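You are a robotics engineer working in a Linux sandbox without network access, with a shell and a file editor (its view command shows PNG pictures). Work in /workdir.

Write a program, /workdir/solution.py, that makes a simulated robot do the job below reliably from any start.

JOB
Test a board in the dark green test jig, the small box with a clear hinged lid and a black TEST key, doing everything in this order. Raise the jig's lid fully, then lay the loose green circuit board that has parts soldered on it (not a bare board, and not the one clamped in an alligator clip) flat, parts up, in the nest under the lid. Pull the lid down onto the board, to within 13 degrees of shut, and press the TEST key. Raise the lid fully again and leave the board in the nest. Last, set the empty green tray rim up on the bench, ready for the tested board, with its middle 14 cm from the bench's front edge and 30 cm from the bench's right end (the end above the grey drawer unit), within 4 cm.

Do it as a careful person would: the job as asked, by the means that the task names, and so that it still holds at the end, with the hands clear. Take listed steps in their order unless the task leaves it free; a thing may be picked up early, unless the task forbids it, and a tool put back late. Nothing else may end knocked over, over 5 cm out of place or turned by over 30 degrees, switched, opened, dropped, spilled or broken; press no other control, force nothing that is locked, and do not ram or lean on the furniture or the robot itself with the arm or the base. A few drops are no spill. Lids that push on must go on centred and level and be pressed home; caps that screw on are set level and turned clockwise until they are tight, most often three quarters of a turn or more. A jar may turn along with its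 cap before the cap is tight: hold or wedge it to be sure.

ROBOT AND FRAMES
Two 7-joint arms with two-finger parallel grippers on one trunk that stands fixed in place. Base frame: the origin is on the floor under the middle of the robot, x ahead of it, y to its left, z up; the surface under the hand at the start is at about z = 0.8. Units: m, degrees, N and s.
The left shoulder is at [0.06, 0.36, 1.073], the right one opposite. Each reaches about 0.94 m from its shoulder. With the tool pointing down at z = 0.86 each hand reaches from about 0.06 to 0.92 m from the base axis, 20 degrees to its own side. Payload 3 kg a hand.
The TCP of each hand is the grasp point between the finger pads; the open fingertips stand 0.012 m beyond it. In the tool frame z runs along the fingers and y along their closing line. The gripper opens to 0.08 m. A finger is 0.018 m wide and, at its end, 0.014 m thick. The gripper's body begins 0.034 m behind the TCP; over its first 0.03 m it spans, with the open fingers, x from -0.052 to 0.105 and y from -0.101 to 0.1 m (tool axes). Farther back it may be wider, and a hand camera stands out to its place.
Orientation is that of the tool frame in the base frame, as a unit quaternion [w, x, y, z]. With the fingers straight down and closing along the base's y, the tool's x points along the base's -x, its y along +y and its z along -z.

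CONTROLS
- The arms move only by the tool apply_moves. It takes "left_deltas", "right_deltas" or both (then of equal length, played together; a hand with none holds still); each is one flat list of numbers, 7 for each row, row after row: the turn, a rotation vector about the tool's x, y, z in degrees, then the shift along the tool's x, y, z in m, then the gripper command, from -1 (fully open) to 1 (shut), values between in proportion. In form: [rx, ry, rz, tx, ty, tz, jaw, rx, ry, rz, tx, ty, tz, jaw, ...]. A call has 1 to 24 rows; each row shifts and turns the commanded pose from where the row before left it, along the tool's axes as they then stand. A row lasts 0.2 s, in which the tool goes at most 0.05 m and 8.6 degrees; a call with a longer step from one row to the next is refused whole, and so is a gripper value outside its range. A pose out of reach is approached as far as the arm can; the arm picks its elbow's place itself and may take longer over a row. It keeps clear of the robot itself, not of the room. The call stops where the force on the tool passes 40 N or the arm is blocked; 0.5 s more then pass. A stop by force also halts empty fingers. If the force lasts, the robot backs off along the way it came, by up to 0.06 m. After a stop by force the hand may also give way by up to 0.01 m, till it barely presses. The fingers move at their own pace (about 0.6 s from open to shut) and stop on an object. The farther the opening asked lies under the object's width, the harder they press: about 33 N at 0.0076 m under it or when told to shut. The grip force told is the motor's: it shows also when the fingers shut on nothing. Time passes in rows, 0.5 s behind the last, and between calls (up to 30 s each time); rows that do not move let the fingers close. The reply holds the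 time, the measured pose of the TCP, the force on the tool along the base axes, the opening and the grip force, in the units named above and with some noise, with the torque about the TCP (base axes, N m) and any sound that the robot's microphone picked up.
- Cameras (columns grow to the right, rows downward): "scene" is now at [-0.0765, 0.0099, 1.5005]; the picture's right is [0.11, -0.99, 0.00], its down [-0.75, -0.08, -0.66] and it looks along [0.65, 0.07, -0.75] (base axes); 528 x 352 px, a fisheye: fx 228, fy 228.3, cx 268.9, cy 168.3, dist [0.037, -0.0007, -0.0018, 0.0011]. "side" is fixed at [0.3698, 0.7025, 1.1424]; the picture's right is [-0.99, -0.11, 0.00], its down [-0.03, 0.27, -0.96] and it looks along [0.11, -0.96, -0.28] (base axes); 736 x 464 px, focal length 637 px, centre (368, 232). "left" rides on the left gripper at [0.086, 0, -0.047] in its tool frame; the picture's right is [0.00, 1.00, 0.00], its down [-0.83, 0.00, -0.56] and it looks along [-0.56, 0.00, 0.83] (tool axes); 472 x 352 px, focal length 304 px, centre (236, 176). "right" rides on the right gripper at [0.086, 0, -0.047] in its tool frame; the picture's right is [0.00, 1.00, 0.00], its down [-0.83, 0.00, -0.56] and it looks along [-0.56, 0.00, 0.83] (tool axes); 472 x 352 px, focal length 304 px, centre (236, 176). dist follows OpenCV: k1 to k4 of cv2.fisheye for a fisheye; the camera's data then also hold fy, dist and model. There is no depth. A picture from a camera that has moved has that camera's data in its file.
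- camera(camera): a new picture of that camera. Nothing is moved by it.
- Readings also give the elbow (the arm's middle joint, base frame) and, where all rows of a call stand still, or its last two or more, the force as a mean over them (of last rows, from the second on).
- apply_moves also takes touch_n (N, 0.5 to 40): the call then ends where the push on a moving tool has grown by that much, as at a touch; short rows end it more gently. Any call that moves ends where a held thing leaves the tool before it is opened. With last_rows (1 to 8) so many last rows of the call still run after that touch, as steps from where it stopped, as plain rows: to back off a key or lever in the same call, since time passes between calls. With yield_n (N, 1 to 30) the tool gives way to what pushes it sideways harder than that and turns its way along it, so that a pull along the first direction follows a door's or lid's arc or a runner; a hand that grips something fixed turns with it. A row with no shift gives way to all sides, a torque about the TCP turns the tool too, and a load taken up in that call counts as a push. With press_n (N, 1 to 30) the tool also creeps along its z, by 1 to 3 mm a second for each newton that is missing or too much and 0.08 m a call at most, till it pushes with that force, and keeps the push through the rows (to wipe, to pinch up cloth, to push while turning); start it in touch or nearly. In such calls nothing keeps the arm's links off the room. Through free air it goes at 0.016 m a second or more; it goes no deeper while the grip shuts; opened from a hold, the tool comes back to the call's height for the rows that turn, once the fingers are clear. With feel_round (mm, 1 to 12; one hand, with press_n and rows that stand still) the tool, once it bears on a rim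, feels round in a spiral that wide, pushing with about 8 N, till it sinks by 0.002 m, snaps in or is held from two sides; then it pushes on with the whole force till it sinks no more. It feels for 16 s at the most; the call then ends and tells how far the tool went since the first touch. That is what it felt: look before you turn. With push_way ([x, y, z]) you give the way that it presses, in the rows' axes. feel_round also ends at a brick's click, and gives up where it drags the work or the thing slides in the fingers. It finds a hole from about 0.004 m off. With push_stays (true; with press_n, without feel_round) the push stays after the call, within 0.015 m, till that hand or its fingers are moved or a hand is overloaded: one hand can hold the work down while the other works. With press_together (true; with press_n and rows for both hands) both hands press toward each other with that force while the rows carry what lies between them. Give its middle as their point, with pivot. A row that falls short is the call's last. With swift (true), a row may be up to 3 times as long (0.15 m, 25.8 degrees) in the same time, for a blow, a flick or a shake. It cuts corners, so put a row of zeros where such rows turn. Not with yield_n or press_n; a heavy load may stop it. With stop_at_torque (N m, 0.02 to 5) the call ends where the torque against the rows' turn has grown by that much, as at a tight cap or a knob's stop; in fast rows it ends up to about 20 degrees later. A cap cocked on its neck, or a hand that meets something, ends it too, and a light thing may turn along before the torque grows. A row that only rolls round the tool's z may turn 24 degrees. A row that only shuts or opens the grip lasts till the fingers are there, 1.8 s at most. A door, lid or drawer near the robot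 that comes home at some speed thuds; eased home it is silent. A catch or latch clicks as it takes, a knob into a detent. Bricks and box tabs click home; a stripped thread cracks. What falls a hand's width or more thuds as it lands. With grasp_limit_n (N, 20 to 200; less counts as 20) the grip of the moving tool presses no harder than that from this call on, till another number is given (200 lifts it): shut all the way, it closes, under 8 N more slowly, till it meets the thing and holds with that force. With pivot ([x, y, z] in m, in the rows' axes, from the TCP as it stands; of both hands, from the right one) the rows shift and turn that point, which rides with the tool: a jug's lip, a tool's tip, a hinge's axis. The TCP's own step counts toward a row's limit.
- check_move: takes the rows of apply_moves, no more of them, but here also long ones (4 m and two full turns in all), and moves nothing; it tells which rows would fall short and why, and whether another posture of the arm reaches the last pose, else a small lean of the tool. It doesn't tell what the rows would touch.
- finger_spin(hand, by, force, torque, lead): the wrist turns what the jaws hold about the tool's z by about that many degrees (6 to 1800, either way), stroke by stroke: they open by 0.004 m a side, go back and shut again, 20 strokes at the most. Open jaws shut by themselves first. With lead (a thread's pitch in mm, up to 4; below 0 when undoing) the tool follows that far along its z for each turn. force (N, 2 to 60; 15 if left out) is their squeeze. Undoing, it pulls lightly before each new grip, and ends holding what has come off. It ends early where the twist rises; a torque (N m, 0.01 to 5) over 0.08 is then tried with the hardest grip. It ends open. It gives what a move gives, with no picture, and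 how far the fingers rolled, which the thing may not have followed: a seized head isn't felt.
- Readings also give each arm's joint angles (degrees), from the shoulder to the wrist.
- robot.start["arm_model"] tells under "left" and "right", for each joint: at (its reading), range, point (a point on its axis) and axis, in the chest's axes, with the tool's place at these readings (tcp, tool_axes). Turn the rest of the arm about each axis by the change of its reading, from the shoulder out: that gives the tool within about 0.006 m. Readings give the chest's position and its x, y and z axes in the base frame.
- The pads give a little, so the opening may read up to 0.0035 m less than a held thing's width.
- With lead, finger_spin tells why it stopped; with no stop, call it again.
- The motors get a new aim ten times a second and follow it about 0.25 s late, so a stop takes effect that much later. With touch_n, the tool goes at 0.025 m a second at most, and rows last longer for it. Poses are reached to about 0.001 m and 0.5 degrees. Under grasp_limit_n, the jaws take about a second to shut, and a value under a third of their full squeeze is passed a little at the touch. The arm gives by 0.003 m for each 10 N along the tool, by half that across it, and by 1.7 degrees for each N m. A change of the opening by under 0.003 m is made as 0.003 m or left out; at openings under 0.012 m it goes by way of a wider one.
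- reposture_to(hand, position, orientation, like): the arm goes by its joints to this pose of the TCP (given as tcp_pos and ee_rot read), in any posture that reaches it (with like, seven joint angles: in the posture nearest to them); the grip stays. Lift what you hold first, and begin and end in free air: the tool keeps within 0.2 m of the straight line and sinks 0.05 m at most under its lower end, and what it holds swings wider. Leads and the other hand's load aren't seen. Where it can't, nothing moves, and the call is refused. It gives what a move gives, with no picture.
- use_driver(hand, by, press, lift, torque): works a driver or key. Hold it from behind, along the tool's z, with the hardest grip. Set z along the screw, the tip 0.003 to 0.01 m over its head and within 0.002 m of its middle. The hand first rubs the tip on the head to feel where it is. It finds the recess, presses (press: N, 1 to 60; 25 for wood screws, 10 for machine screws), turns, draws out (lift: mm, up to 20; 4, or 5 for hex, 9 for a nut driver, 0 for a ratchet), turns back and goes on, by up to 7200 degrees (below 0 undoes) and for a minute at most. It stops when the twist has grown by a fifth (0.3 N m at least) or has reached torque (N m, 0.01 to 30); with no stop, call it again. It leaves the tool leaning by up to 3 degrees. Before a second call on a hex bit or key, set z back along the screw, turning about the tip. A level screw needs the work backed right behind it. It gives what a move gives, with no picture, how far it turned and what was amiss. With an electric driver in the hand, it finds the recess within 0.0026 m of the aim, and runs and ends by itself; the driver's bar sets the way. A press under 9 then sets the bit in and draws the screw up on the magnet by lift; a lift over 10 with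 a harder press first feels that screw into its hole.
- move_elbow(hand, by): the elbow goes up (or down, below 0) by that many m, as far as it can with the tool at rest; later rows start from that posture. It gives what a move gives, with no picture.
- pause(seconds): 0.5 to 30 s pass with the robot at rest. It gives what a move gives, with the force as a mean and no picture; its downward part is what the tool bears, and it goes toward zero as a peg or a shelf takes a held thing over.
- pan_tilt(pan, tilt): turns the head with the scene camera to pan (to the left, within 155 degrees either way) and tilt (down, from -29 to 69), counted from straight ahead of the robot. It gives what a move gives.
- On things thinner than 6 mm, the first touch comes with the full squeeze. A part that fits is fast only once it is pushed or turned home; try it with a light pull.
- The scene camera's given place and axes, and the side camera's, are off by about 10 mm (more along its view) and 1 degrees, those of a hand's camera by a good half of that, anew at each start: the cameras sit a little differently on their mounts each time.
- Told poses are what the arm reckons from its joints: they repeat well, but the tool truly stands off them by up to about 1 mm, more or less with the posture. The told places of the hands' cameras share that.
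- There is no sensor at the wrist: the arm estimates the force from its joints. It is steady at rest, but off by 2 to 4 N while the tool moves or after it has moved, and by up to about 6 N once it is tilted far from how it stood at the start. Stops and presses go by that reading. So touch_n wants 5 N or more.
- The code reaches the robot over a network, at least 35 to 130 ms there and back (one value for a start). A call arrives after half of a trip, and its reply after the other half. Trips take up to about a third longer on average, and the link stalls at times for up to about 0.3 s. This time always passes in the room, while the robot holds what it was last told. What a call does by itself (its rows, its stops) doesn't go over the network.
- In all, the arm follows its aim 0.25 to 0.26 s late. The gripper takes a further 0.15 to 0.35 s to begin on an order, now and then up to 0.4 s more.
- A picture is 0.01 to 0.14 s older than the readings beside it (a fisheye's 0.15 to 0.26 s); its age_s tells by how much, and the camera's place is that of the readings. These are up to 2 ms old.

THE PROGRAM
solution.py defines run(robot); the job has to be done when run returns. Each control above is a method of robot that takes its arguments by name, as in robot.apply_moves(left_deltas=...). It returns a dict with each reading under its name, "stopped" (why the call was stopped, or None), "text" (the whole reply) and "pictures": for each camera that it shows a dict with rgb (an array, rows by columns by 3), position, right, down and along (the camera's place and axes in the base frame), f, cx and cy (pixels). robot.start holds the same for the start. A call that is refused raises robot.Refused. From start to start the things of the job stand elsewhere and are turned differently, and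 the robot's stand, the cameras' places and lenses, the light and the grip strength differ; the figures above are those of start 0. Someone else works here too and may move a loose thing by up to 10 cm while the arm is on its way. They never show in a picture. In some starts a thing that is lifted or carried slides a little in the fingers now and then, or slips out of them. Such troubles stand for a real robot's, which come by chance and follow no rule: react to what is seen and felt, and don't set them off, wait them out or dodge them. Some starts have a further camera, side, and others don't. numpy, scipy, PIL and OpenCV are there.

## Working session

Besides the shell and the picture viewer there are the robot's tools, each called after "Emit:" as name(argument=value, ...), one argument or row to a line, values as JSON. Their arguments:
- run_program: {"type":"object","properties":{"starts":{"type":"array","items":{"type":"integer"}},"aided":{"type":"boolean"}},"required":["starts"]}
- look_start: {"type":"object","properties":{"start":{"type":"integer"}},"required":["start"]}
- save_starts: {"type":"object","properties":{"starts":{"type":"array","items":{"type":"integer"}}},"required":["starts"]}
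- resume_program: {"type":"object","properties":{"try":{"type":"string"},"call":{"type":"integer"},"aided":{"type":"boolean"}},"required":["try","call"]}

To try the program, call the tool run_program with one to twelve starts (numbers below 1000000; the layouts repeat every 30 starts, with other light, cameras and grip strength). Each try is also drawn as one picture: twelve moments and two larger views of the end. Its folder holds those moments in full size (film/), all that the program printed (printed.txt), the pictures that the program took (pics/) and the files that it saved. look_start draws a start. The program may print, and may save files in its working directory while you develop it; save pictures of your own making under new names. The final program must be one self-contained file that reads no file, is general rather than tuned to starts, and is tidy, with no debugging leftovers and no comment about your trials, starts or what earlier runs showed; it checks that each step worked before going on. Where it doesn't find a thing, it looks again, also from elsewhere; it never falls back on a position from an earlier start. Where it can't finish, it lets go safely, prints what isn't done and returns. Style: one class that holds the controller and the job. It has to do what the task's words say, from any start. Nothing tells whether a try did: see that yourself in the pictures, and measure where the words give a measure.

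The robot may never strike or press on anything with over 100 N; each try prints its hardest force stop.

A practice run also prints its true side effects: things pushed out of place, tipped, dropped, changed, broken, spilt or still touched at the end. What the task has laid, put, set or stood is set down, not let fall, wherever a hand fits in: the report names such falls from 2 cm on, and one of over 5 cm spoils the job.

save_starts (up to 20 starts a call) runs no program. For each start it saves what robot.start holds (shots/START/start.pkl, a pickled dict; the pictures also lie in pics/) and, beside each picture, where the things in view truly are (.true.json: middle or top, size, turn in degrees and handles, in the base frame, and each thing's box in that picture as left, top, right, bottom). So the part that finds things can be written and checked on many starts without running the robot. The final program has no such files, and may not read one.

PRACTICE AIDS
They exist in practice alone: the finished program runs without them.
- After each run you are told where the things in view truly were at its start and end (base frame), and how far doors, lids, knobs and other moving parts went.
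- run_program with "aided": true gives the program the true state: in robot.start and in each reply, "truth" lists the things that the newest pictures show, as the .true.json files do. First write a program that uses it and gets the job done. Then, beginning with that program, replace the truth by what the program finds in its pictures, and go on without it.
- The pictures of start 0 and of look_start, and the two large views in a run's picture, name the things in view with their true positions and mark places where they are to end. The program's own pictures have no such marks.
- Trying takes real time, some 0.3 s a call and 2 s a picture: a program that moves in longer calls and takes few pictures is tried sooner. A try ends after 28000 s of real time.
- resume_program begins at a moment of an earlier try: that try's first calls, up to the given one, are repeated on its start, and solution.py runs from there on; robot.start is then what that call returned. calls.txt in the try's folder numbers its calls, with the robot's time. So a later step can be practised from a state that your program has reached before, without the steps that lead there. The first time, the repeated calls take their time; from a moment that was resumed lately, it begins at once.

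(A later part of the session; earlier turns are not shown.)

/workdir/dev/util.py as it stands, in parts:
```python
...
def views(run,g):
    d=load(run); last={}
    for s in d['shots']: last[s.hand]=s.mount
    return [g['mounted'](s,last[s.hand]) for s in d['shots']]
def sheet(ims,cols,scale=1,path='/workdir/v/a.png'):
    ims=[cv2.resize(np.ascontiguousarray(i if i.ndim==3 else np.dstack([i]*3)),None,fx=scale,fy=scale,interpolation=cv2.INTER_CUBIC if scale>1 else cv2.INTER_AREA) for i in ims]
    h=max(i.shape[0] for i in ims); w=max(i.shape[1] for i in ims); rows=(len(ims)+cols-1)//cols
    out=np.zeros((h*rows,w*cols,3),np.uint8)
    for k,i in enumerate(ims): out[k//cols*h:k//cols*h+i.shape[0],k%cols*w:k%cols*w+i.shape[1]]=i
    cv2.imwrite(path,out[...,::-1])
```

```bash
cd /workdir && sed -n 260,560p dev/p4_job.py; cat dev/z_debug.py lg.sh sm.sh build.sh dev/ed.py dev/util.py
```

```text
    # The board

    def seat(self):
        return frame(placed(self.jig, SEAT), self.jig.yaw)

    def fences(self):
        return [placed(self.jig, corners(box)) for box, _ in FENCES]

    def board_on_jig(self, view):
        """The board, if a view shows it on the jig; measures the nest in the same view."""
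        ignored = self.fences() + [placed(self.jig, corners(box)) for box in BESIDE_JIG]
        board = locate(view, BOARD, self.seat(), 0.012, 18, ignored)
        if board.score < 0.45:
            board = locate(view, BOARD, frame(placed(self.jig, [-0.012, 0, MM]), 0), 0.045, 180, ignored)
        covers = [placed(board, corners((-11.8, 12, -18, 18.2, 0, 2)))] if board.score > 0.45 else []
        nest = match(view, FENCES, self.jig, 3 * MM, [0], 0.2 * MM, covers)
        if nest.score > 0.4:
            self.jig = nest
        return board if covers else None

    def seated(self, board, play):
        """Whether the board lies between the fences."""
        ends = within(self.jig, placed(board, [[0, -0.01, 0], [0, 0.01, 0]]))
        return np.abs(ends[:, :2] - [[0, -0.01], [0, 0.01]]).max() < play

    def find_board(self):
        """The loose board with parts: unlike a clamped one, all views put it at one place."""
        fits = []
        for hand, places in (("left", SURVEY), ("left", WIDER_SURVEY), ("right", SURVEY),
                             ("right", WIDER_SURVEY)):
            fits += sightings(self.survey(hand, places[hand]), A_BOARD)
            for first, second in combinations(fits, 2):
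                if apart(first.eye, second.eye) > 0.08 and apart(first.at, second.at) < 8 * MM:
                    return first
        raise RuntimeError("the board isn't to be seen")

    def refind_board(self, hand, last):
        """The board from close by, where it was last or wherever it has got to."""
        for distance in (0.19, 0.32, 0.19):
            if hand == "right" and apart(last.at, self.jig.at) < 0.09:
                view = self.inspect_jig()
                board = self.board_on_jig(view)
                if board:
                    return board
                last = frame([*last.at[:2], BENCH_Z], last.yaw)
            view = self.look_down(hand, last.at, distance)
            fits = [locate(view, BOARD, last, 0.015, 12)]
            if fits[0].score < 0.55:
                fits = [locate(view, BOARD, last, 0.05, 180)]
                fits += sightings([view], A_BOARD)
            best = max(fits, key=lambda fit: fit.score)
            if best.score > 0.55:
                if distance < 0.25 and apart(best.at, last.at) < 0.04:
                    return best
                last = best
        return None

    def map_room(self, board):
        """Maps what stands round the board from several sides, and where the bench is bare."""
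        for yaw, pitch, distance in ((-50, 58, 0.38), (0, 76, 0.30), (50, 62, 0.33), (80, 42, 0.36)):
            pose = looking_at(board.at + [0.02, 0, 0], distance, yaw, pitch)
            if self.in_reach("left", *self.way_over("left", pose)):
                self.views.append(self.look("left", pose))
        self.room = heights(self.views)
        paint(self.room, board, (-20, 22, -26, 26, 0, 0), BENCH_Z)
        self.tray = next(iter(sightings(self.views, A_TRAY)), None)
        if self.tray:
            paint(self.room, self.tray, (-65, 65, -50, 50, 0, 0), BENCH_Z)
        wood = np.any([on_map(view, BENCH_Z, is_wood(view.rgb) * unhidden(view)) for view in self.views], 0)
        paint(wood.view(np.uint8), self.jig, OPEN_JIG[0], 0)
        self.bare = ndimage.distance_transform_edt(ndimage.binary_closing(wood)) * CELL

    def terrain(self):
        """The map with the open jig drawn in where it now stands."""
        chart = self.room.copy()
        paint(chart, self.jig, (-110, 110, -100, 90, 0, 0), BENCH_Z)
        for box in OPEN_JIG:
            paint(chart, self.jig, box, JIG_TOP + box[5] * MM)
        return chart

    def near_enough(self, hand, place, distance):
        return apart(place, SHOULDER * [1, SIDE[hand]]) < distance

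    def resting_place(self, hand, board, grasp):
        """Where on bare bench a hand can lay the board for the right hand to take its socket."""
        chart = self.terrain()
        roomy = self.bare > 0.035
        roomy[np.arange(len(roomy)) % 5 > 0] = roomy[:, np.arange(roomy.shape[1]) % 5 > 0] = False
        places = [place for place in spots(roomy, BENCH_Z) if self.near_enough("right", place, 0.71)
                  and place[0] < self.jig.at[0] - 0.1 and lookup(self.bare, [place - [0.04, 0, 0]])[0] > 0.02]
        yaw = self.jig.yaw + np.clip(wrap(self.jig.yaw + grasp.turn), -90, 90) - wrap(self.jig.yaw + grasp.turn)
        if abs(wrap(yaw - self.jig.yaw)) > 45:
            return None
        points = hand_points(grasp.opening)
        for place in sorted(places, key=lambda place: apart(place, board.at))[:150]:
            rest = frame(place, yaw)
            poses = (carried(grasp.pose, board, rest), board_grasps(rest)[0].pose)
            if min(clearance(chart, shifted(pose, [0.01, 0, 0]), points) for pose in poses) > 8 * MM:
                return rest
        return None

    def plan_grasp(self, board, hands, failed):
        """The clearest grasp in reach, with its hand and with where it brings the board."""
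        chart, options = self.terrain(), []
        for rank, grasp in enumerate(board_grasps(board)):
            room = min(clearance(chart, grasp.pose, hand_points(grasp.opening)), 8 * MM)
            merit = room - 0.2 * MM * rank - sum(
                (3 if way == grasp.way else 1) * MM for way in failed if way[0] == grasp.kind)
            for hand in hands:
                if self.near_enough(hand, board.at, 0.82) and abs(grasp.pose[3]) < 150:
                    direct = hand == "right" and grasp.kind == "socket" and grasp.turn == 0
                    handy = 0.1 * MM * (SIDE[hand] * board.at[1] > 0)
                    options.append((merit + handy + 4 * MM * direct, hand, direct, grasp))
        for _, hand, direct, grasp in sorted(options, key=lambda option: -option[0]):
            goal = self.seat() if direct else self.resting_place(hand, board, grasp)
            if goal is None:
                continue
            if self.in_reach(hand, *self.way_over(hand, grasp.pose), carried(grasp.pose, board, goal)):
                return SimpleNamespace(**vars(grasp), hand=hand, direct=direct, goal=goal)
        raise RuntimeError("no grasp reaches the board")

    def pick_board(self, board, grasp, doubts):
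        """Pinches the board; gives how it then lies, or None if it has moved or isn't held."""
        hand, seen = grasp.hand, board
        self.travel(hand, raised(grasp.pose, 0.09), grasp.opening)
        if self.move(hand, raised(grasp.pose, 0.022), step=0.01, touch_n=12):
            return None
        close = locate(self.look(hand), BOARD, seen, 8 * MM, 6, self.fences())
        at, miss = triangulate(seen, close)
        if close.score > 0.25 and miss < 2.5 * MM and abs(at[2] - seen.at[2]) < 6 * MM:
            board = frame(at, seen.yaw)
        elif doubts:
            return None
        pose = carried(grasp.pose, seen, board)
        if self.move(hand, raised(pose, 5 * MM), step=0.01):
            return None
        self.settle(hand, pose)
        over = self.touch_down(hand, pose[2], 5 * MM)
        if over is None or over > 3.5 * MM:
            return None
        if grasp.press:
            self.move(hand, raised(self.pose(hand), -grasp.press))
        self.grip(hand, grasp.squeeze, **({} if grasp.squeeze else {"grasp_limit_n": 20}))
        if not self.holds(hand, grasp.width):
            self.release(hand, grasp.opening)
            return None
        self.loaded = hand, grasp.opening
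        held = self.pose(hand)
        board = frame(board.at, held[3] - grasp.turn)
        squared = within(board, held[:3] + attitude(held) @ [0, 0, 12 * MM])
        if grasp.kind == "socket":
            return frame(placed(board, [0, squared[1] - SOCKET_Y, 0]), board.yaw)
        return frame(placed(board, [squared[0], 0, 0]), board.yaw)

    def holds(self, hand, width):
        return abs(self.opening(hand) - width) < 1.8 * MM and self.readings[f"{hand}_finger_force"] > 5

    def carry(self, hand, goal, load):
        """Carries low, over bare bench where it can, rising only for what is in the way."""
        chart, start = self.terrain(), self.pose(hand)
        body = hand_points(self.opening(hand))
        routes = [[start, goal]]
        for lane in self.jig.at[0] - np.arange(0.10, 0.23, 0.015):
            routes.append([start, np.r_[lane, start[1:]], np.r_[lane, goal[1:]], goal])
        best = None
        for route in routes:
            poses = np.array(subdivide(route, 0.012))
            under = [pose[:3] + load @ attitude(pose).T for pose in poses]
            floor = np.array([BENCH_Z + 17 * MM - points[:, 2].min() for points in under])
            need = [6 * MM - clearance(chart, pose, np.vstack([body, load])) for pose in poses]
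            lift = np.maximum(need, floor) - floor
            poses[:, 2] = ndimage.maximum_filter1d(poses[:, 2] + floor + lift, 3, mode="nearest")
            clutter = [np.clip(1 - lookup(self.bare, points).min() / 0.015, 0, 1) for points in under]
            cost = np.sum(1 + 2 * np.array(clutter) + lift / 0.008)
            if best is None or cost < best[0]:
                best = cost, poses
        poses = best[1]
        return self.move(hand, raised(start, poses[0, 2] - start[2]), *poses[1:], step=0.015)

    def put_board(self, board, grasp):
        """Brings the held board to its goal; gives where it is then to be looked for."""
        hand, held = grasp.hand, self.pose(grasp.hand)
        load = (placed(board, lattice((-13, 17, -19, 19, 0, 0))) - held[:3]) @ attitude(held)
        pose = carried(held, board, grasp.goal)
        stopped = self.carry(hand, raised(pose, 8 * MM), load)
        if not stopped and not self.move(hand, raised(pose, 4 * MM), step=4 * MM, touch_n=8):
            self.settle(hand, pose, 0.3 * MM if grasp.direct else 2 * MM)
        if self.holds(hand, grasp.width):
            self.touch_down(hand, pose[2], 0.05 if stopped else 6 * MM)
        here = self.pose(hand)
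        self.release(hand, grasp.opening)
        middle = here[:3] + attitude(here) @ attitude(held).T @ (board.at - held[:3])
        return frame([*middle[:2], BENCH_Z], board.yaw + here[3] - held[3])

    def load_jig(self):
        board = self.find_board()
        self.map_room(board)
        self.seat_board(board)

    def seat_board(self, board):
        failed, play = [], 0.8 * MM
        for _ in range(14):
            on_jig = apart(board.at, self.jig.at) < 0.09
            hand = "right" if on_jig else self.plan_grasp(board, SIDE, failed).hand
            seen = self.refind_board(hand, board)
            if seen is None:
                board = self.find_board()
                continue
            if seen.at[2] > JIG_TOP and self.seated(seen, play):
                return
            if apart(seen.at, board.at) > 0.01:
                board, failed = seen, []
                if not on_jig:
                    continue
            board = seen
            grasp = self.plan_grasp(board, [hand], failed)
            held = self.pick_board(board, grasp, len(failed) < 2)
            if held is None:
                failed.append(grasp.way)
                continue
            if self.seated(board, 3 * MM):
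                play = min(play + 0.25 * MM, 1.4 * MM)
            board, failed = self.put_board(held, grasp), []
        raise RuntimeError("the board doesn't get into the nest")

    # The tray

    def find_corner(self):
        corner = frame([0.3, -0.45, BENCH_Z], 0)
        for _ in range(5):
            over = placed(corner, [0.06, 0.07, 0])
            found, whole = bench_corner(self.look("right", looking_at(over, 0.33, 0, 84)))
            if found is None:
                corner = frame(placed(corner, [0.05, 0.1, 0]), 0)
            elif whole and apart(found.at, corner.at) < 0.08:
                return found
            else:
                corner = found
        raise RuntimeError("the bench's front right corner isn't to be seen")

    def find_tray(self, last):
        """The tray from close by, where it was last or wherever it has got to."""
        for places in (None, None, SURVEY, None, WIDER_SURVEY, None):
            if places:
                views = self.survey("right", places["right"])
            elif last is not None:
                views = [self.look_down("right", last.at, 0.27)]
            else:
                continue
            fits = sightings(views, A_TRAY)
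            if fits and not places and apart(fits[0].at, last.at) < 0.05:
                return fits[0]
            last = fits[0] if fits else None
        raise RuntimeError("the tray isn't to be seen")

    def set_tray(self):
        goal = placed(self.find_corner(), TRAY_FROM_CORNER)
        tray, chart, opening, wall = self.tray, self.terrain(), 0.025, 2.5 * MM
        for _ in range(8):
            tray = self.find_tray(tray)
            if apart(tray.at, goal) < 0.012:
                return
            ready = frame(goal, tray.yaw)

            def merit(pose):
                room = min(clearance(chart, end, hand_points(opening))
                           for end in (pose, carried(pose, tray, ready)))
                return min(room, 0.012) - abs(pose[3]) * 5e-5 - apart(pose, SHOULDER * [1, -1]) * 0.005

            pose = max(tray_grasps(tray), key=merit)
            self.travel("right", raised(pose, 0.09), opening)
            if self.move("right", raised(pose, 0.04), step=0.01, touch_n=12):
                continue
            close = locate(self.look("right"), TRAY, tray, 0.012, 6)
            if close.score < 0.5 or apart(close.at, tray.at) > 6 * MM:
                continue
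            if self.move("right", pose, step=4 * MM, touch_n=6) and self.pose("right")[2] > pose[2] + 4 * MM:
                continue
            self.grip("right", 0.0, grasp_limit_n=20)
            if self.holds("right", wall):
                self.loaded = "right", opening
                held = self.pose("right")
                load = (placed(tray, lattice(TRAY[0][0][:4] + (0, 0))) - held[:3]) @ attitude(held)
                down = carried(held, tray, ready)
                self.carry("right", down, load)
                if self.holds("right", wall):
                    self.touch_down("right", down[2], 5 * MM)
                tray = frame([*(tray.at + (self.pose("right") - held)[:3])[:2], BENCH_Z], tray.yaw)
            self.release("right", opening)
        raise RuntimeError("the tray doesn't get to its place")


def run(robot):
    BoardTest(robot).run()


# ---- development wrapper ----
import pickle, sys, functools, time as _time
np.set_printoptions(precision=4, suppress=True, linewidth=200)
_LOG = None
def _log(*a):
    print(*a, file=_LOG, flush=True)
def _fmt(x):
    if isinstance(x, SimpleNamespace):
        if hasattr(x, "rgb"): return "view"
        if hasattr(x, "way"): return f"grasp{x.way} {getattr(x,'hand','')} direct={getattr(x,'direct','')} goal={_fmt(getattr(x,'goal',None))}"
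        if hasattr(x, "yaw"): return f"<{x.at[0]:.4f} {x.at[1]:.4f} {x.at[2]:.4f} y{x.yaw:.1f}" + (f" s{x.score:.2f}" if hasattr(x, "score") else "") + ">"
    if isinstance(x, np.ndarray): return "arr" if x.size > 7 else str(np.round(x, 4))
    if isinstance(x, (list, tuple)): return "[" + ",".join(_fmt(i) for i in x[:5]) + "]"
    if isinstance(x, float): return f"{x:.4f}"
    if isinstance(x, dict): return "{}"
    return str(x)[:60]
_TRUTH = {}
_DATA = []
_DEPTH = [0]
_SELF = []
def _truth():
    out = []
    for n, k in (("finished circuit board", "B"), ("test jig nest", "N"), ("test jig lid", "L"), ("green pass tray", "T")):
        t = _TRUTH.get(n)
        if t and t.get("_fresh"):
            p = t.get("centre") or t.get("top")
            out.append(f"{k}=" + (f"{t.get('now')}" if k == "L" else f"{p} y{t.get('yaw','')} t{t.get('tilt','')}"))
    return " ".join(out)
def _trace(owner, name, is_method=True):
    f = getattr(owner, name) if is_method else owner[name]
    @functools.wraps(f)
    def g(*a, **k):
        args = a[1:] if is_method else ()
        if is_method: _log("  " * _DEPTH[0] + f"> {name} " + " ".join(_fmt(x) for x in args))
        _DEPTH[0] += 1
        try:
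            r = f(*a, **k)
        finally:
            _DEPTH[0] -= 1
        if r is not None or not is_method or name in ("pick_board", "refind_board", "touch_down", "board_on_jig"):
            _log("  " * _DEPTH[0] + f"< {name} {_fmt(r)}")
        return r
    if is_method: setattr(owner, name, g)
    else: owner[name] = g
for _n in ("find_jig inspect_jig swing_lid press_key board_on_jig find_board refind_board map_room plan_grasp pick_board "
           "carry put_board seat_board find_corner find_tray set_tray touch_down withdraw reopen_jig release").split():
    if hasattr(BoardTest, _n): _trace(BoardTest, _n)
for _n in "sightings lid_angle triangulate bench_corner".split():
    _trace(globals(), _n, False)
_match = match
def match(view, model, guess, reach, turns, step, covers=()):
    r = _match(view, model, guess, reach, turns, step, covers)
    if len(turns) == 1: _log("  " * _DEPTH[0] + f"  match1 {len(model)} {_fmt(r)} d={np.round((r.at-guess.at)[:2]*1000,1)}")
    return r
_call = BoardTest.call
_N = [0]
def call(self, control, **k):
    r = _call(self, control, **k)
    _N[0] += 1
    for t in _TRUTH.values(): t["_fresh"] = False
    for t in r.get("truth") or []:
        if isinstance(t, dict): _TRUTH[t["name"]] = dict(t, _fresh=True)
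    if control == "camera":
        _log("  " * _DEPTH[0] + f"  #{_N[0]} cam {k['camera']} i={len(_DATA)} {_truth()}")
    else:
        h = k.get("hand") or ("left" if "left_deltas" in k else "right")
        extra = [l for l in r["text"].split("\n") if l.split(":")[0] not in r and "truth" not in l and len(l) < 200]
        p = self.pose(h)
        opts = {a: b for a, b in k.items() if a in ("touch_n", "grasp_limit_n", "press_n", "yield_n")}
        _log("  " * _DEPTH[0] + f"  #{_N[0]} t{r.get('clock',0):.0f} {control[:5]} {h[0]} {p[0]:.4f} {p[1]:.4f} {p[2]:.4f} {np.round(p[3:]).astype(int)} o{self.opening(h)*1000:.1f}/{self.readings[h+'_finger_force']:.0f} "
             f"F{np.round(self.readings[h+'_ft_force']).astype(int)} q{np.round(self.readings[h+'_joint angles']).astype(int)} {opts or ''} {('STOP ' + str(r['stopped'])[:90]) if r['stopped'] else ''} {extra or ''} {r.get('sound','')}")
    return r
BoardTest.call = call
_shoot = BoardTest.shoot
def shoot(self, hand, reply=None):
    s = _shoot(self, hand, reply)
    _DATA.append(SimpleNamespace(**vars(s), hand=hand, mount=self.mounts[hand].copy(), jig=getattr(self, "jig", None), truth={n: dict(t) for n, t in _TRUTH.items()}))
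    return s
BoardTest.shoot = shoot
_reach = BoardTest.in_reach
def in_reach(self, hand, *way):
    r = _reach(self, hand, *way); _N[0] += 1
    if not r: _log("  " * _DEPTH[0] + f"  out of reach {hand} {_fmt(way[-1])}")
    return r
BoardTest.in_reach = in_reach
def run(robot):
    global _LOG
    _LOG = open("log.txt", "w")
    job = BoardTest(robot)
    try:
        job.run()
    finally:
        _log("mounts", {h: np.round(m * 1000, 1) for h, m in job.mounts.items()}, "cpu", _time.process_time())
        pickle.dump(dict(shots=_DATA, room=job.room, bare=job.bare), open("data.pkl", "wb"))
_mt = cv2.matchTemplate
def _mt2(a, b, m):
    r = _mt(a, b, m)
    if a.ndim == 2: _log("    display corr", round(float(r.max()), 2))
    return r
cv2.matchTemplate = _mt2
#!/bin/bash
# lg.sh RUN [from] [to]
sed 's/ q\[[^]]*\]//; s/  */ /g; s/\[ /[/g' /workdir/runs/$1/log.txt | cut -c1-${W:-190} | sed -n "${2:-1},${3:-100000}p"
#!/bin/bash
# short summary of a run's decisions
for r in "$@"; do echo "== $r"; sed 's/  */ /g' /workdir/runs/$r/log.txt | grep -E "^ ?(< (plan_grasp|pick_board|board_on_jig|refind_board|lid_angle|find_board|find_tray|touch_down|carry|find_corner)|match1|display|out of reach|.*passed its limit|.*blocked|.*left the tool;|.*short)" | sed -E 's/ q\[[^]]*\]//; s/< //; s/direct=//; s/goal=.*//; s/0\.8[0-9]{3} y/y/; s/(STOP).{0,30}hand\): /\1 /' | cut -c1-${W:-120} | paste -sd'|' | sed 's/| /|/g; s/plan_grasp grasp/G/g; s/refind_board/RF/g; s/pick_board/PK/g; s/board_on_jig/BJ/g; s/touch_down/td/g; s/lid_angle/lid/g; s/\.0000//g; s/match1/m/g'; done
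#!/bin/bash
cd /workdir
if [ "$1" = final ]; then cat dev/p[0-9]*.py > solution.py; else cat dev/p[0-9]*.py dev/z_debug.py > solution.py; fi
python -c "import ast;ast.parse(open('/workdir/solution.py').read())" && python -c "import runpy;runpy.run_path('/workdir/solution.py')" && echo built
def sub(p,*pairs):
    p='/workdir/dev/'+{0:'p0_head',1:'p1_geom',2:'p2_vision',3:'p3_room',4:'p4_job'}.get(p,p)+'.py'
    s=open(p).read()
    for a,b in pairs:
        if isinstance(a,tuple): a=s[s.index(a[0]):s.index(a[1],s.index(a[0]))]
        assert a in s,a
        s=s.replace(a,b)
    open(p,'w').write(s)
import pickle,glob,sys,os,numpy as np,cv2
sys.path.insert(0,'/workdir')
from mont import mont
np.set_printoptions(precision=4,suppress=True,linewidth=200)
def lib(*parts):
    g={}
    src=''.join(open(f).read() for f in sorted(glob.glob('/workdir/dev/p[0-9]*.py')) if not parts or int(os.path.basename(f)[1]) in parts)
    exec(compile(src,'lib','exec'),g); return g
from types import SimpleNamespace as NS
def shot(d):
    p=d['pic']; A=np.c_[p['right'],p['down'],p['along']]; U,_,V=np.linalg.svd(A)
    return NS(rgb=np.ascontiguousarray(p['rgb']),eye=d['pose'][0]+d['pose'][1]@np.array([.086,0,-.047]),axes=U@V,f=p['f'],centre=np.array([p['cx']-.5,p['cy']-.5]),tcp=d['pose'][0],tool=d['pose'][1],opening=d['opening'],tag=d['tag'],hand=d['hand'],truth=d['truth'])
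def data(run): return [shot(d) for d in pickle.load(open(f'/workdir/runs/{run}/data.pkl','rb'))]
def load(run):
    d=pickle.load(open(glob.glob(f'/workdir/runs/{run}*/data.pkl')[0],'rb')); return d
def views(run,g):
    d=load(run); last={}
    for s in d['shots']: last[s.hand]=s.mount
    return [g['mounted'](s,last[s.hand]) for s in d['shots']]
def sheet(ims,cols,scale=1,path='/workdir/v/a.png'):
    ims=[cv2.resize(np.ascontiguousarray(i if i.ndim==3 else np.dstack([i]*3)),None,fx=scale,fy=scale,interpolation=cv2.INTER_CUBIC if scale>1 else cv2.INTER_AREA) for i in ims]
    h=max(i.shape[0] for i in ims); w=max(i.shape[1] for i in ims); rows=(len(ims)+cols-1)//cols
    out=np.zeros((h*rows,w*cols,3),np.uint8)
    for k,i in enumerate(ims): out[k//cols*h:k//cols*h+i.shape[0],k%cols*w:k%cols*w+i.shape[1]]=i
    cv2.imwrite(path,out[...,::-1])
```

```bash
cd /workdir && grep -n "press_key" runs/014_start5/log.txt | head; n=$(grep -n "> press_key" runs/014_start5/log.txt | head -1 | cut -d: -f1); ./lg.sh 014_start5 $n $((n+60))
```

```text
148:> press_key 
> press_key 
 #90 t151 apply r 0.5581 -0.1438 0.8511 [0 -12 0] o0.0/30 F[0 0 0] 
 #91 cam right i=21 B=[0.647, -0.109, 0.843] y-90.0 t0 N=[0.647, -0.109, 0.841] y-90.0 t L=0.3 T=[0.467, -0.053, 0.807] y45.0 t0
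 #92 t152 apply r 0.5636 -0.1439 0.8339 [0 -12 0] o0.0/30 F[-1 1 2] 
 #93 t154 apply r 0.5733 -0.1442 0.8299 [-1 -12 0] o0.0/29 F[-4 1 3] 
 #94 t155 apply r 0.5587 -0.1438 0.8387 [0 -12 0] o0.0/30 F[1 0 0] 
 #95 t160 pause r 0.5587 -0.1440 0.8387 [0 -12 0] o0.0/29 F[1 0 0] 
 > swing_lid 0
 > inspect_jig 
 #96 t162 apply r 0.6673 -0.1100 0.9730 [0 14 0] o79.9/0 F[-1 1 0] 
 #97 cam right i=22 B=[0.65, -0.108, 0.843] y-89.0 t0 N=[0.65, -0.109, 0.841] y-89.0 t L=0.3 T=[0.467, -0.053, 0.807] y45.0 t0
 < inspect_jig view
 < lid_angle -4.0000
 < swing_lid view
 #98 t165 apply r 0.5629 -0.1444 0.8497 [1 -12 0] o0.0/28 F[-1 1 1] 
 #99 cam right i=23 B=[0.65, -0.108, 0.843] y-89.0 t0 N=[0.65, -0.109, 0.841] y-89.0 t L=0.3 T=[0.467, -0.053, 0.807] y45.0 t0
 display corr 0.35
> reopen_jig 
 > swing_lid 100
 > inspect_jig 
 #100 t167 apply r 0.6705 -0.1079 0.9731 [1 13 0] o80.0/0 F[-2 0 -1] 
 #101 cam right i=24 B=[0.65, -0.108, 0.843] y-89.0 t0 N=[0.65, -0.109, 0.841] y-89.0 t L=0.3 T=[0.467, -0.053, 0.807] y45.0 t0
 < inspect_jig view
 < lid_angle -5.0000
 #102 t170 apply r 0.5952 -0.1093 0.8899 [1 -22 0] o40.0/0 F[1 1 0] 
 #103 t173 apply r 0.6048 -0.1086 0.8617 [1 -22 0] o40.0/0 F[0 0 1] {'touch_n': 10} STOP stopped in row 4 (right hand): the force on the tool changed by as much as was asked; the 
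 #104 t174 apply r 0.5947 -0.1102 0.8916 [1 -22 0] o40.0/0 F[0 1 -1] 
 > inspect_jig 
 #105 t176 apply r 0.6708 -0.1080 0.9735 [1 14 0] o80.0/0 F[0 0 0] 
 #106 cam right i=25 B=[0.65, -0.108, 0.843] y-89.0 t0 N=[0.65, -0.109, 0.841] y-89.0 t L=0.3 T=[0.467, -0.053, 0.807] y45.0 t0
 < inspect_jig view
 < lid_angle -3.0000
 #107 t179 apply r 0.5945 -0.1083 0.8900 [1 -22 0] o40.0/0 F[-2 1 1] 
 #108 t181 apply r 0.6041 -0.1096 0.8613 [1 -22 0] o40.0/0 F[0 0 0] {'touch_n': 10} STOP stopped in row 4 (right hand): the force on the tool passed its limit at 40 N (the reading 
 #109 t182 apply r 0.5936 -0.1102 0.8907 [1 -22 0] o40.0/0 F[0 1 0] 
 > inspect_jig 
 #110 t184 apply r 0.6701 -0.1077 0.9735 [1 13 0] o80.0/0 F[0 0 0] 
 #111 cam right i=26 B=[0.65, -0.108, 0.843] y-89.0 t0 N=[0.65, -0.109, 0.841] y-89.0 t L=0.3 T=[0.467, -0.053, 0.807] y45.0 t0
 < inspect_jig view
 < lid_angle -5.0000
 #112 t187 apply r 0.5943 -0.1092 0.8907 [1 -22 0] o40.0/0 F[0 -1 0] 
 #113 t189 apply r 0.6042 -0.1101 0.8593 [1 -22 0] o40.0/0 F[-2 2 2] {'touch_n': 10} 
 #114 t189 apply r 0.6046 -0.1092 0.8594 [1 -22 0] o40.0/0 F[-3 2 2] 
 #115 t190 apply r 0.6051 -0.1090 0.8594 [1 -22 0] o23.8/15 F[-2 1 1] 
 #116 t195 apply r 0.6987 -0.1071 0.9329 [1 -22 0] o23.9/7 F[-4 0 0] 
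 #117 t196 apply r 0.6994 -0.1075 0.9338 [1 -22 0] o39.8/0 F[1 0 3] 
 #118 t197 apply r 0.6897 -0.1075 0.9630 [1 -22 0] o39.9/0 F[0 2 0] 
 > inspect_jig 
 #119 t199 apply r 0.6698 -0.1080 0.9731 [1 13 0] o79.9/0 F[1 0 0] 
 #120 cam right i=27 B=[0.652, -0.107, 0.843] y-88.0 t0 N=[0.651, -0.108, 0.841] y-88.0 t L=98.4 T=[0.467, -0.053, 0.807] y45.0 t0
 < inspect_jig view
 < lid_angle 97.0000
 < swing_lid view
 > board_on_jig view
 match1 4 <0.6535 -0.1081 0.8390 y1.4 s0.92> d=[0.2 -0. ]
 < board_on_jig <0.6541 -0.1075 0.8410 y1.9 s0.70>
> set_tray 
 > find_corner 
 #121 t203 apply r 0.3776 -0.3781 1.0476 [-1 28 0] o79.9/0 F[-1 0 1] 
 #122 cam right i=28 B=[0.652, -0.107, 0.843] y-88.0 t0 N=[0.651, -0.108, 0.841] y-88.0 t L=98.4 T=[0.467, -0.053, 0.807] y45.0 t0
 < bench_corner [<0.3047 -0.4482 0.8000 y0.1>,True]
```

```bash
cd /workdir && a=$(grep -n "> put_board" runs/014_start7/log.txt | sed -n 2p | cut -d: -f1); b=$(grep -n "> press_key" runs/014_start7/log.txt | head -1 | cut -d: -f1); W=170 ./lg.sh 014_start7 $a $b | sed 's/ T=.*//; s/STOP stopped in row \([0-9]*\).*/STOP\1/'
```

```text
 > put_board <0.4809 0.2017 0.7999 y-1.8> grasp('socket', 0, -13) right direct=True goal=<0.5957 -0.1090 0.8410 y0.3>
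 > carry right [0.592 -0.0947 0.8652 0.3168 -13.3298 -0.2492] arr
 #70 t122 apply r 0.4817 -0.0259 0.8326 [0 -13 0] o6.1/36 F[0 0 0] 
 #71 t126 apply r 0.5941 -0.0947 0.8622 [1 -13 0] o6.1/36 F[0 -1 1] 
 #72 t127 apply r 0.5915 -0.0948 0.8616 [0 -14 0] o6.1/36 F[0 -2 1] {'touch_n': 8} 
 #73 t128 apply r 0.5917 -0.0950 0.8616 [0 -14 0] o6.1/36 F[0 -1 2] 
 #74 t128 apply r 0.5916 -0.0950 0.8615 [0 -14 0] o6.1/37 F[0 -1 2] 
 #75 t129 apply r 0.5930 -0.0944 0.8615 [0 -14 0] o6.1/36 F[0 -2 1] 
 #76 t130 apply r 0.5916 -0.0939 0.8614 [0 -14 0] o6.1/36 F[0 -2 2] 
 #77 t131 apply r 0.5917 -0.0951 0.8615 [0 -14 0] o6.1/37 F[1 -1 1] 
 #78 t132 apply r 0.5926 -0.0952 0.8616 [0 -14 0] o6.1/36 F[0 -1 1] 
 #79 t133 apply r 0.5922 -0.0949 0.8617 [0 -14 0] o6.1/37 F[0 -1 1] 
 #80 t133 apply r 0.5916 -0.0942 0.8617 [0 -14 0] o6.1/36 F[1 -1 1] 
 > touch_down right 0.8572 0.0060
 #81 t135 apply r 0.5920 -0.0943 0.8592 [0 -14 0] o6.1/36 F[1 -1 2] {'touch_n': 5} STOP4
 < touch_down 0.0020
 > release right 0.0150
 #82 t136 apply r 0.5920 -0.0943 0.8591 [0 -14 0] o15.0/0 F[1 -1 2] {'grasp_limit_n': 200} 
 #83 t137 apply r 0.5917 -0.0943 0.8891 [0 -14 0] o15.0/0 F[0 0 -1] 
 < put_board <0.5958 -0.1087 0.8000 y0.3>
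 > refind_board right <0.5958 -0.1087 0.8000 y0.3>
 > inspect_jig 
 #84 t139 apply r 0.6135 -0.1089 0.9729 [1 13 0] o79.9/0 F[-2 -1 1] 
 #85 cam right i=18 B=[0.597, -0.108, 0.844] y-90.0 t4 N=[0.596, -0.11, 0.841] y-90.0 t L=99.9
 < inspect_jig view
 > board_on_jig view
 match1 4 <0.5957 -0.1093 0.8390 y0.3 s0.94> d=[0.1 -0. ]
 < board_on_jig <0.5959 -0.1083 0.8410 y-0.1 s0.69>
 < refind_board <0.5959 -0.1083 0.8410 y-0.1 s0.69>
 > plan_grasp <0.5959 -0.1083 0.8410 y-0.1 s0.69> [right] []
 < plan_grasp grasp('socket', 0, -19) right direct=True goal=<0.5957 -0.1093 0.8410 y0.3>
 > pick_board <0.5959 -0.1083 0.8410 y-0.1 s0.69> grasp('socket', 0, -19) right direct=True goal=<0.5957 -0.1093 0.8410 y0.3> True
 #87 t143 apply r 0.5906 -0.0936 0.9479 [0 -19 0] o15.3/0 F[0 -2 0] 
 #88 t146 apply r 0.5911 -0.0934 0.8795 [0 -19 0] o15.3/0 F[0 0 0] {'touch_n': 12} 
 #89 cam right i=19 B=[0.597, -0.108, 0.844] y-90.0 t4 N=[0.596, -0.11, 0.841] y-90.0 t L=99.9
 < triangulate [[0.5954 -0.1083 0.8427],0.0002]
 #90 t147 apply r 0.5898 -0.0935 0.8639 [0 -19 0] o15.3/0 F[-1 0 0] 
 > touch_down right 0.8590 0.0050
 #91 t149 apply r 0.5905 -0.0935 0.8577 [0 -19 0] o15.3/0 F[0 0 0] {'touch_n': 5} STOP5
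 < touch_down -0.0013
 #92 t150 apply r 0.5906 -0.0934 0.8579 [0 -19 0] o6.5/33 F[0 -1 0] {'grasp_limit_n': 20} 
 < pick_board <0.5954 -0.1077 0.8427 y0.0>
 > put_board <0.5954 -0.1077 0.8427 y0.0> grasp('socket', 0, -19) right direct=True goal=<0.5957 -0.1093 0.8410 y0.3>
 > carry right [0.5907 -0.095 0.8642 0.3098 -18.8869 0. ] arr
 #93 t152 apply r 0.5907 -0.0954 0.8622 [0 -19 0] o6.5/33 F[0 0 -1] 
 #94 t152 apply r 0.5906 -0.0951 0.8610 [0 -19 0] o6.5/33 F[0 0 -1] {'touch_n': 8} 
 > touch_down right 0.8562 0.0060
 #95 t154 apply r 0.5907 -0.0949 0.8570 [0 -19 0] o6.1/32 F[0 -1 0] {'touch_n': 5} STOP5
 < touch_down 0.0008
 > release right 0.0150
 #96 t155 apply r 0.5908 -0.0948 0.8570 [0 -19 0] o15.0/0 F[0 -1 0] {'grasp_limit_n': 200} 
 #97 t156 apply r 0.5896 -0.0950 0.8868 [0 -19 0] o15.0/0 F[0 -2 -1] 
 < put_board <0.5956 -0.1092 0.8000 y0.5>
 > refind_board right <0.5956 -0.1092 0.8000 y0.5>
 > inspect_jig 
 #98 t158 apply r 0.6134 -0.1102 0.9737 [1 13 0] o79.9/0 F[-1 -1 0] 
 #99 cam right i=20 B=[0.598, -0.109, 0.844] y-89.0 t6 N=[0.596, -0.11, 0.841] y-90.0 t L=100.0
 < inspect_jig view
 > board_on_jig view
 match1 4 <0.5955 -0.1091 0.8390 y0.3 s0.91> d=[0.3 -0. ]
 < board_on_jig <0.5965 -0.1089 0.8410 y1.3 s0.70>
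 < refind_board <0.5965 -0.1089 0.8410 y1.3 s0.70>
 > plan_grasp <0.5965 -0.1089 0.8410 y1.3 s0.70> [right] []
 < plan_grasp grasp('socket', 0, -19) right direct=True goal=<0.5955 -0.1091 0.8410 y0.3>
 > pick_board <0.5965 -0.1089 0.8410 y1.3 s0.70> grasp('socket', 0, -19) right direct=True goal=<0.5955 -0.1091 0.8410 y0.3> True
 #101 t162 apply r 0.5909 -0.0936 0.9476 [1 -19 0] o15.3/0 F[0 -1 0] 
 #102 t165 apply r 0.5905 -0.0954 0.8794 [1 -19 0] o15.3/0 F[-1 -1 0] {'touch_n': 12} 
 #103 cam right i=21 B=[0.598, -0.109, 0.844] y-89.0 t6 N=[0.596, -0.11, 0.841] y-90.0 t L=100.0
 < triangulate [[0.5961 -0.1091 0.8425],0.0002]
 #104 t167 apply r 0.5906 -0.0941 0.8635 [1 -19 0] o15.3/0 F[0 -1 1] 
 #105 t168 apply r 0.5903 -0.0953 0.8631 [1 -19 0] o15.3/0 F[0 -1 0] 
 > touch_down right 0.8588 0.0050
 #106 t169 apply r 0.5905 -0.0955 0.8570 [1 -19 0] o15.3/0 F[0 0 1] {'touch_n': 5} STOP5
 < touch_down -0.0018
 #107 t171 apply r 0.5905 -0.0956 0.8571 [1 -19 0] o6.1/33 F[0 0 0] {'grasp_limit_n': 20} 
 < pick_board <0.5961 -0.1098 0.8425 y1.3>
 > put_board <0.5961 -0.1098 0.8425 y1.3> grasp('socket', 0, -19) right direct=True goal=<0.5955 -0.1091 0.8410 y0.3>
 > carry right [0.5902 -0.0948 0.8636 0.2773 -18.8884 0.1399] arr
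 #108 t172 apply r 0.5909 -0.0944 0.8622 [1 -19 0] o6.1/34 F[0 0 -1] 
 #109 t173 apply r 0.5892 -0.0951 0.8597 [0 -19 0] o6.1/33 F[0 0 0] {'touch_n': 8} 
 #110 t174 apply r 0.5904 -0.0945 0.8598 [0 -19 1] o6.1/33 F[0 0 0] 
 #111 t174 apply r 0.5902 -0.0947 0.8600 [0 -19 1] o6.1/34 F[0 0 0] 
 > touch_down right 0.8556 0.0060
 #112 t176 apply r 0.5902 -0.0944 0.8591 [0 -19 1] o6.1/33 F[0 0 0] {'touch_n': 5} STOP3
 < touch_down 0.0035
 > release right 0.0150
 #113 t177 apply r 0.5903 -0.0945 0.8591 [0 -19 1] o15.0/0 F[0 0 0] {'grasp_limit_n': 200} 
 #114 t178 apply r 0.5903 -0.0947 0.8891 [0 -19 1] o15.0/0 F[-1 0 -1] 
 < put_board <0.5956 -0.1086 0.8000 y0.1>
 > refind_board right <0.5956 -0.1086 0.8000 y0.1>
 > inspect_jig 
 #115 t180 apply r 0.6129 -0.1090 0.9735 [0 13 0] o79.9/0 F[-1 0 0] 
 #116 cam right i=22 B=[0.598, -0.109, 0.844] y-90.0 t4 N=[0.596, -0.11, 0.841] y-90.0 t L=100.0
 < inspect_jig view
 > board_on_jig view
 match1 4 <0.5959 -0.1094 0.8390 y0.3 s0.92> d=[0.2 -0.1]
 < board_on_jig <0.5970 -0.1086 0.8410 y-0.8 s0.67>
 < refind_board <0.5970 -0.1086 0.8410 y-0.8 s0.67>
> swing_lid 0
 > inspect_jig 
 #117 t182 apply r 0.6144 -0.1090 0.9735 [0 13 0] o79.9/0 F[-1 0 0] 
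 #118 cam right i=23 B=[0.598, -0.109, 0.844] y-90.0 t4 N=[0.596, -0.11, 0.841] y-90.0 t L=100.0
 < inspect_jig view
 < lid_angle 100.0000
 #119 t185 apply r 0.6309 -0.1083 0.9628 [0 -22 0] o39.8/0 F[1 -1 1] 
 #120 t187 apply r 0.6419 -0.1092 0.9331 [0 -22 0] o39.8/0 F[0 0 1] {'touch_n': 10} 
 #121 t189 apply r 0.6419 -0.1095 0.9331 [0 -22 0] o23.8/9 F[0 0 1] 
 #122 t193 apply r 0.5475 -0.1090 0.8641 [0 -22 0] o23.8/8 F[-2 -2 1] 
 #123 t194 apply r 0.5484 -0.1094 0.8640 [0 -22 0] o39.8/0 F[1 -2 0] 
 #124 t196 apply r 0.5383 -0.1098 0.8939 [0 -22 0] o39.8/0 F[2 -1 -1] 
 > inspect_jig 
 #125 t198 apply r 0.6133 -0.1086 0.9737 [1 13 0] o79.9/0 F[-1 0 1] 
 #126 cam right i=24 B=[0.597, -0.107, 0.844] y-90.0 t4 N=[0.596, -0.109, 0.841] y-90.0 t L=1.7
 < inspect_jig view
 < lid_angle -7.0000
< swing_lid view
> press_key 
```

```bash
cd /workdir && a=$(grep -n "> put_board" runs/014_start9/log.txt | sed -n 3p | cut -d: -f1); W=200 ./lg.sh 014_start9 $((a-22)) $((a+105)) | sed 's/ T=.*//; s/STOP stopped in row \([0-9]*\) (right hand): the force on the tool changed.*/STOP\1/' | grep -v "^ >"
```

```text
 #94 t150 apply r 0.6144 -0.0613 0.9742 [0 13 0] o80.1/0 F[1 0 0] 
 #95 cam right i=23 B=[0.598, -0.062, 0.844] y-90.0 t6 N=[0.597, -0.061, 0.841] y-90.0 t L=99.1
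 < inspect_jig view
 match1 4 <0.5961 -0.0614 0.8390 y-0.7 s0.88> d=[0.3 0. ]
 < board_on_jig <0.5978 -0.0624 0.8410 y-0.0 s0.71>
 < refind_board <0.5978 -0.0624 0.8410 y-0.0 s0.71>
 < plan_grasp grasp('socket', 0, -19) right direct=True goal=<0.5961 -0.0614 0.8410 y-0.7>
 #97 t154 apply r 0.5924 -0.0484 0.9474 [0 -19 0] o14.7/0 F[0 -1 0] 
 #98 t157 apply r 0.5929 -0.0478 0.8794 [0 -19 0] o14.7/0 F[0 -2 0] {'touch_n': 12} 
 #99 cam right i=24 B=[0.598, -0.062, 0.844] y-90.0 t6 N=[0.597, -0.061, 0.841] y-90.0 t L=99.1
 < triangulate [[0.5978 -0.0624 0.841 ],0.0000]
 #100 t158 apply r 0.5930 -0.0477 0.8620 [0 -19 0] o14.7/0 F[0 -2 0] 
 #101 t159 apply r 0.5922 -0.0478 0.8625 [0 -19 0] o14.7/0 F[0 -2 0] 
 #102 t161 apply r 0.5919 -0.0476 0.8572 [0 -19 0] o14.7/0 F[-1 -1 0] {'touch_n': 5} STOP6
 < touch_down -0.0001
 #103 t162 apply r 0.5917 -0.0478 0.8574 [0 -19 0] o6.3/19 F[0 1 0] {'grasp_limit_n': 20} 
 < pick_board <0.5978 -0.0621 0.8410 y0.1>
 #104 t163 apply r 0.5904 -0.0471 0.8639 [-1 -19 0] o6.3/19 F[0 -1 -1] 
 #105 t164 apply r 0.5904 -0.0472 0.8622 [0 -19 0] o6.3/19 F[0 -1 -1] {'touch_n': 8} 
 #106 t166 apply r 0.5903 -0.0476 0.8574 [0 -19 0] o6.3/19 F[-1 -1 0] {'touch_n': 5} STOP4
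 < touch_down -0.0000
 #107 t167 apply r 0.5903 -0.0476 0.8575 [0 -19 0] o15.4/0 F[-1 -1 0] {'grasp_limit_n': 200} 
 #108 t168 apply r 0.5902 -0.0471 0.8868 [0 -19 0] o15.4/0 F[0 -1 0] 
 < put_board <0.5964 -0.0620 0.8000 y-0.4>
 #109 t170 apply r 0.6144 -0.0623 0.9738 [0 13 0] o80.1/0 F[1 0 0] 
 #110 cam right i=25 B=[0.597, -0.062, 0.843] y-90.0 t0 N=[0.597, -0.061, 0.841] y-90.0 t L=99.2
 < inspect_jig view
 match1 4 <0.5964 -0.0611 0.8390 y-0.6 s0.90> d=[0.2 0. ]
 < board_on_jig <0.5966 -0.0623 0.8410 y-0.0 s0.73>
 < refind_board <0.5966 -0.0623 0.8410 y-0.0 s0.73>
 < plan_grasp grasp('socket', 0, -19) right direct=True goal=<0.5964 -0.0611 0.8410 y-0.6>
 #112 t174 apply r 0.5920 -0.0477 0.9477 [-1 -19 0] o15.4/0 F[0 -1 1] 
 #113 t177 apply r 0.5907 -0.0482 0.8784 [0 -19 0] o15.4/0 F[0 -1 1] {'touch_n': 12} 
 #114 cam right i=26 B=[0.597, -0.062, 0.843] y-90.0 t0 N=[0.597, -0.061, 0.841] y-90.0 t L=99.2
 < triangulate [[0.5966 -0.0623 0.8407],0.0001]
 #115 t178 apply r 0.5915 -0.0481 0.8622 [0 -19 0] o15.4/0 F[-1 -1 1] 
 #116 t180 apply r 0.5911 -0.0481 0.8569 [0 -19 0] o15.4/0 F[-1 -1 1] {'touch_n': 5} STOP6
 < touch_down -0.0000
 #117 t181 apply r 0.5909 -0.0476 0.8574 [0 -19 0] o6.3/22 F[-1 0 0] {'grasp_limit_n': 20} 
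 < pick_board <0.5966 -0.0619 0.8407 y-0.3>
 #118 t182 apply r 0.5911 -0.0469 0.8639 [0 -19 0] o6.3/22 F[0 -2 0] 
 #119 t183 apply r 0.5902 -0.0469 0.8622 [-1 -19 0] o6.3/23 F[0 -2 0] {'touch_n': 8} 
 #120 t184 apply r 0.5913 -0.0471 0.8624 [-1 -19 0] o6.3/23 F[0 -2 0] 
 #121 t184 apply r 0.5902 -0.0469 0.8625 [-1 -19 0] o6.3/22 F[1 -1 0] 
 #122 t185 apply r 0.5903 -0.0469 0.8625 [-1 -19 0] o6.3/22 F[1 -1 0] 
 #123 t186 apply r 0.5912 -0.0463 0.8624 [0 -19 0] o6.3/23 F[0 -1 0] 
 #124 t187 apply r 0.5912 -0.0465 0.8625 [-1 -19 0] o6.3/22 F[1 -1 0] 
 #125 t188 apply r 0.5912 -0.0464 0.8625 [-1 -19 0] o6.3/23 F[1 -1 0] 
 #126 t188 apply r 0.5905 -0.0468 0.8622 [0 -19 0] o6.3/23 F[1 -1 0] 
 #127 t190 apply r 0.5902 -0.0471 0.8571 [0 -19 0] o6.3/22 F[0 -1 1] {'touch_n': 5} STOP5
 < touch_down -0.0006
 #128 t191 apply r 0.5901 -0.0461 0.8572 [0 -19 0] o14.7/0 F[0 2 1] {'grasp_limit_n': 200} 
 #129 t192 apply r 0.5899 -0.0470 0.8868 [0 -19 0] o15.4/0 F[1 -1 -1] 
 < put_board <0.5959 -0.0614 0.8000 y-0.4>
 #130 t194 apply r 0.6135 -0.0612 0.9736 [0 13 0] o80.1/0 F[0 -1 0] 
 #131 cam right i=27 B=[0.611, -0.112, 0.959] y-89.0 t27 N=[0.597, -0.063, 0.841] y-91.0 t L=99.5
 < inspect_jig view
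 match1 4 <0.5965 -0.0632 0.8390 y-0.8 s0.92> d=[0.4 -0. ]
 < board_on_jig None
 #133 t197 apply r 0.6072 -0.0607 0.9114 [0 16 0] o80.1/0 F[0 0 0] 
 #134 cam right i=28 B=[0.605, -0.111, 0.898] y-89.0 t30 N=[0.597, -0.063, 0.841] y-91.0 t L=99.5
 < sightings []
 #135 t199 apply r 0.6145 -0.0646 0.9738 [-1 13 0] o80.1/0 F[0 0 1] 
 #136 cam right i=29 B=[0.612, -0.115, 0.96] y-90.0 t27 N=[0.597, -0.063, 0.841] y-91.0 t L=99.5
 < inspect_jig view
 match1 4 <0.5965 -0.0633 0.8390 y-0.8 s0.91> d=[0.4 -0. ]
 < board_on_jig None
 #138 t202 apply r 0.5670 -0.0611 1.0353 [0 16 0] o80.1/0 F[0 0 0] 
 #139 cam right i=30 B=[0.564, -0.111, 1.021] y-89.0 t30 N=[0.597, -0.063, 0.841] y-91.0 t L=99.5
 < sightings []
 #140 t206 apply r 0.6138 -0.0634 0.9735 [-1 13 0] o80.1/0 F[1 -1 0] 
 #141 cam right i=31 B=[0.612, -0.114, 0.959] y-90.0 t27 N=[0.597, -0.063, 0.841] y-91.0 t L=99.5
 < inspect_jig view
 match1 4 <0.5967 -0.0630 0.8390 y-0.8 s0.91> d=[0.5 -0. ]
 < board_on_jig None
 #143 t209 apply r 0.6065 -0.0616 0.9114 [0 16 0] o80.1/0 F[1 0 0] 
 #144 cam right i=32 B=[0.604, -0.112, 0.897] y-89.0 t30 N=[0.597, -0.063, 0.841] y-91.0 t L=99.5
 < sightings []
 < refind_board None
 #145 t215 apply r 0.3987 -0.4790 1.1001 [0 0 0] o80.1/0 F[0 -1 0] 
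 #146 t217 apply l 0.4328 0.3395 1.0738 [0 14 0] o80.1/0 F[1 3 0] 
 #147 cam left i=33 B=[0.53, -0.16, 0.802] y175.0 t0 N=[0.597, -0.063, 0.841] y-91.0 t L=99.5
 #148 t219 apply l 0.4699 0.1404 1.0732 [0 14 0] o80.1/0 F[-2 2 -1] 
 #149 cam left i=34 B=[0.53, -0.16, 0.802] y175.0 t0 N=[0.597, -0.063, 0.841] y-91.0 t L=99.5
 #150 t221 apply l 0.5698 0.2499 1.0710 [0 16 0] o80.1/0 F[0 0 -1] 
 #151 cam left i=35 B=[0.53, -0.16, 0.802] y175.0 t0 N=[0.597, -0.063, 0.841] y-91.0 t L=99.5
 < sightings []
 #152 t228 apply l 0.3590 0.2199 1.0622 [0 24 0] o80.1/0 F[-1 0 0] 
 #153 cam left i=36 B=[0.53, -0.16, 0.802] y175.0 t0 N=[0.597, -0.063, 0.841] y-91.0 t L=99.5
 #154 t230 apply l 0.5739 0.0487 1.0752 [0 13 0] o80.1/0 F[0 2 0] 
 #155 cam left i=37 B=[0.53, -0.16, 0.802] y175.0 t0 N=[0.597, -0.063, 0.841] y-91.0 t L=99.5
 #156 t233 apply l 0.6247 0.3604 1.0772 [0 12 0] o80.1/0 F[-1 1 -2] 
 #157 cam left i=38 B=[0.53, -0.16, 0.802] y175.0 t0 N=[0.597, -0.063, 0.841] y-91.0 t L=99.5
 #158 t235 apply l 0.4939 0.4998 1.0762 [0 13 0] o80.1/0 F[0 1 -1] 
 #159 cam left i=39 B=[0.53, -0.16, 0.802] y175.0 t0 N=[0.597, -0.063, 0.841] y-91.0 t L=99.5
 < sightings [<0.5300 -0.1595 0.8020 y-96.0 s0.68>]
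 #160 t244 apply l 0.3998 0.4806 1.0992 [0 0 0] o80.1/0 F[1 2 -1] 
 #161 t246 apply r 0.5121 -0.2591 1.0745 [0 14 0] o80.1/0 F[-1 0 2] 
 #162 cam right i=40 B=[0.53, -0.16, 0.802] y175.0 t0 N=[0.597, -0.063, 0.841] y-91.0 t L=99.5
 #163 t248 apply r 0.4315 -0.0807 1.0721 [0 14 0] o80.1/0 F[0 0 0] 
 #164 cam right i=41 B=[0.53, -0.16, 0.802] y175.0 t0 N=[0.597, -0.063, 0.841] y-91.0 t L=99.5
```

```bash
cd /workdir && python -c "
from dev.util import *
g=lib(); V=views('014_start9',g)
sheet([V[i].rgb for i in (25,26,27,28)],2,1.5)
print([ (k,v) for k,v in V[27].truth.items() if 'finished' in k])
"; ls runs/014_start9 runs/014_start9/film; sed -n 125,135p runs/014_start9/calls.txt | cut -c1-200
```

```text
[('finished circuit board', {'name': 'finished circuit board', 'centre': [0.611, -0.112, 0.959], 'size': [0.035, 0.023, 0.004], 'yaw': -89.0, 'tilt': 27, 'foot_top_z': [0.952, 0.967], '_fresh': True}), ("finished board's slide switch", {'name': "finished board's slide switch", 'centre': [0.624, -0.105, 0.953], 'moves': 'slides', 'axis': [0.01, -1.0, -0.02], 'now': 0.0, 'shut_open': [0.0, 0.002], '_fresh': True})]
runs/014_start9:
calls.txt
data.pkl
film
film.png
log.txt
pics
printed.txt
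solution.py

runs/014_start9/film:
00_0s.png
01_26s.png
02_46s.png
03_74s.png
04_94s.png
05_128s.png
06_154s.png
07_194s.png
08_233s.png
09_290s.png
10_341s.png
11_402s.png
125 187.5 s apply_moves
126 188.3 s apply_moves
127 189.9 s apply_moves
128 190.9 s apply_moves
129 192.0 s apply_moves
130 194.2 s apply_moves
131 194.2 s camera
132 195.3 s check_move
133 196.6 s apply_moves
134 196.7 s camera
135 199.2 s apply_moves
```

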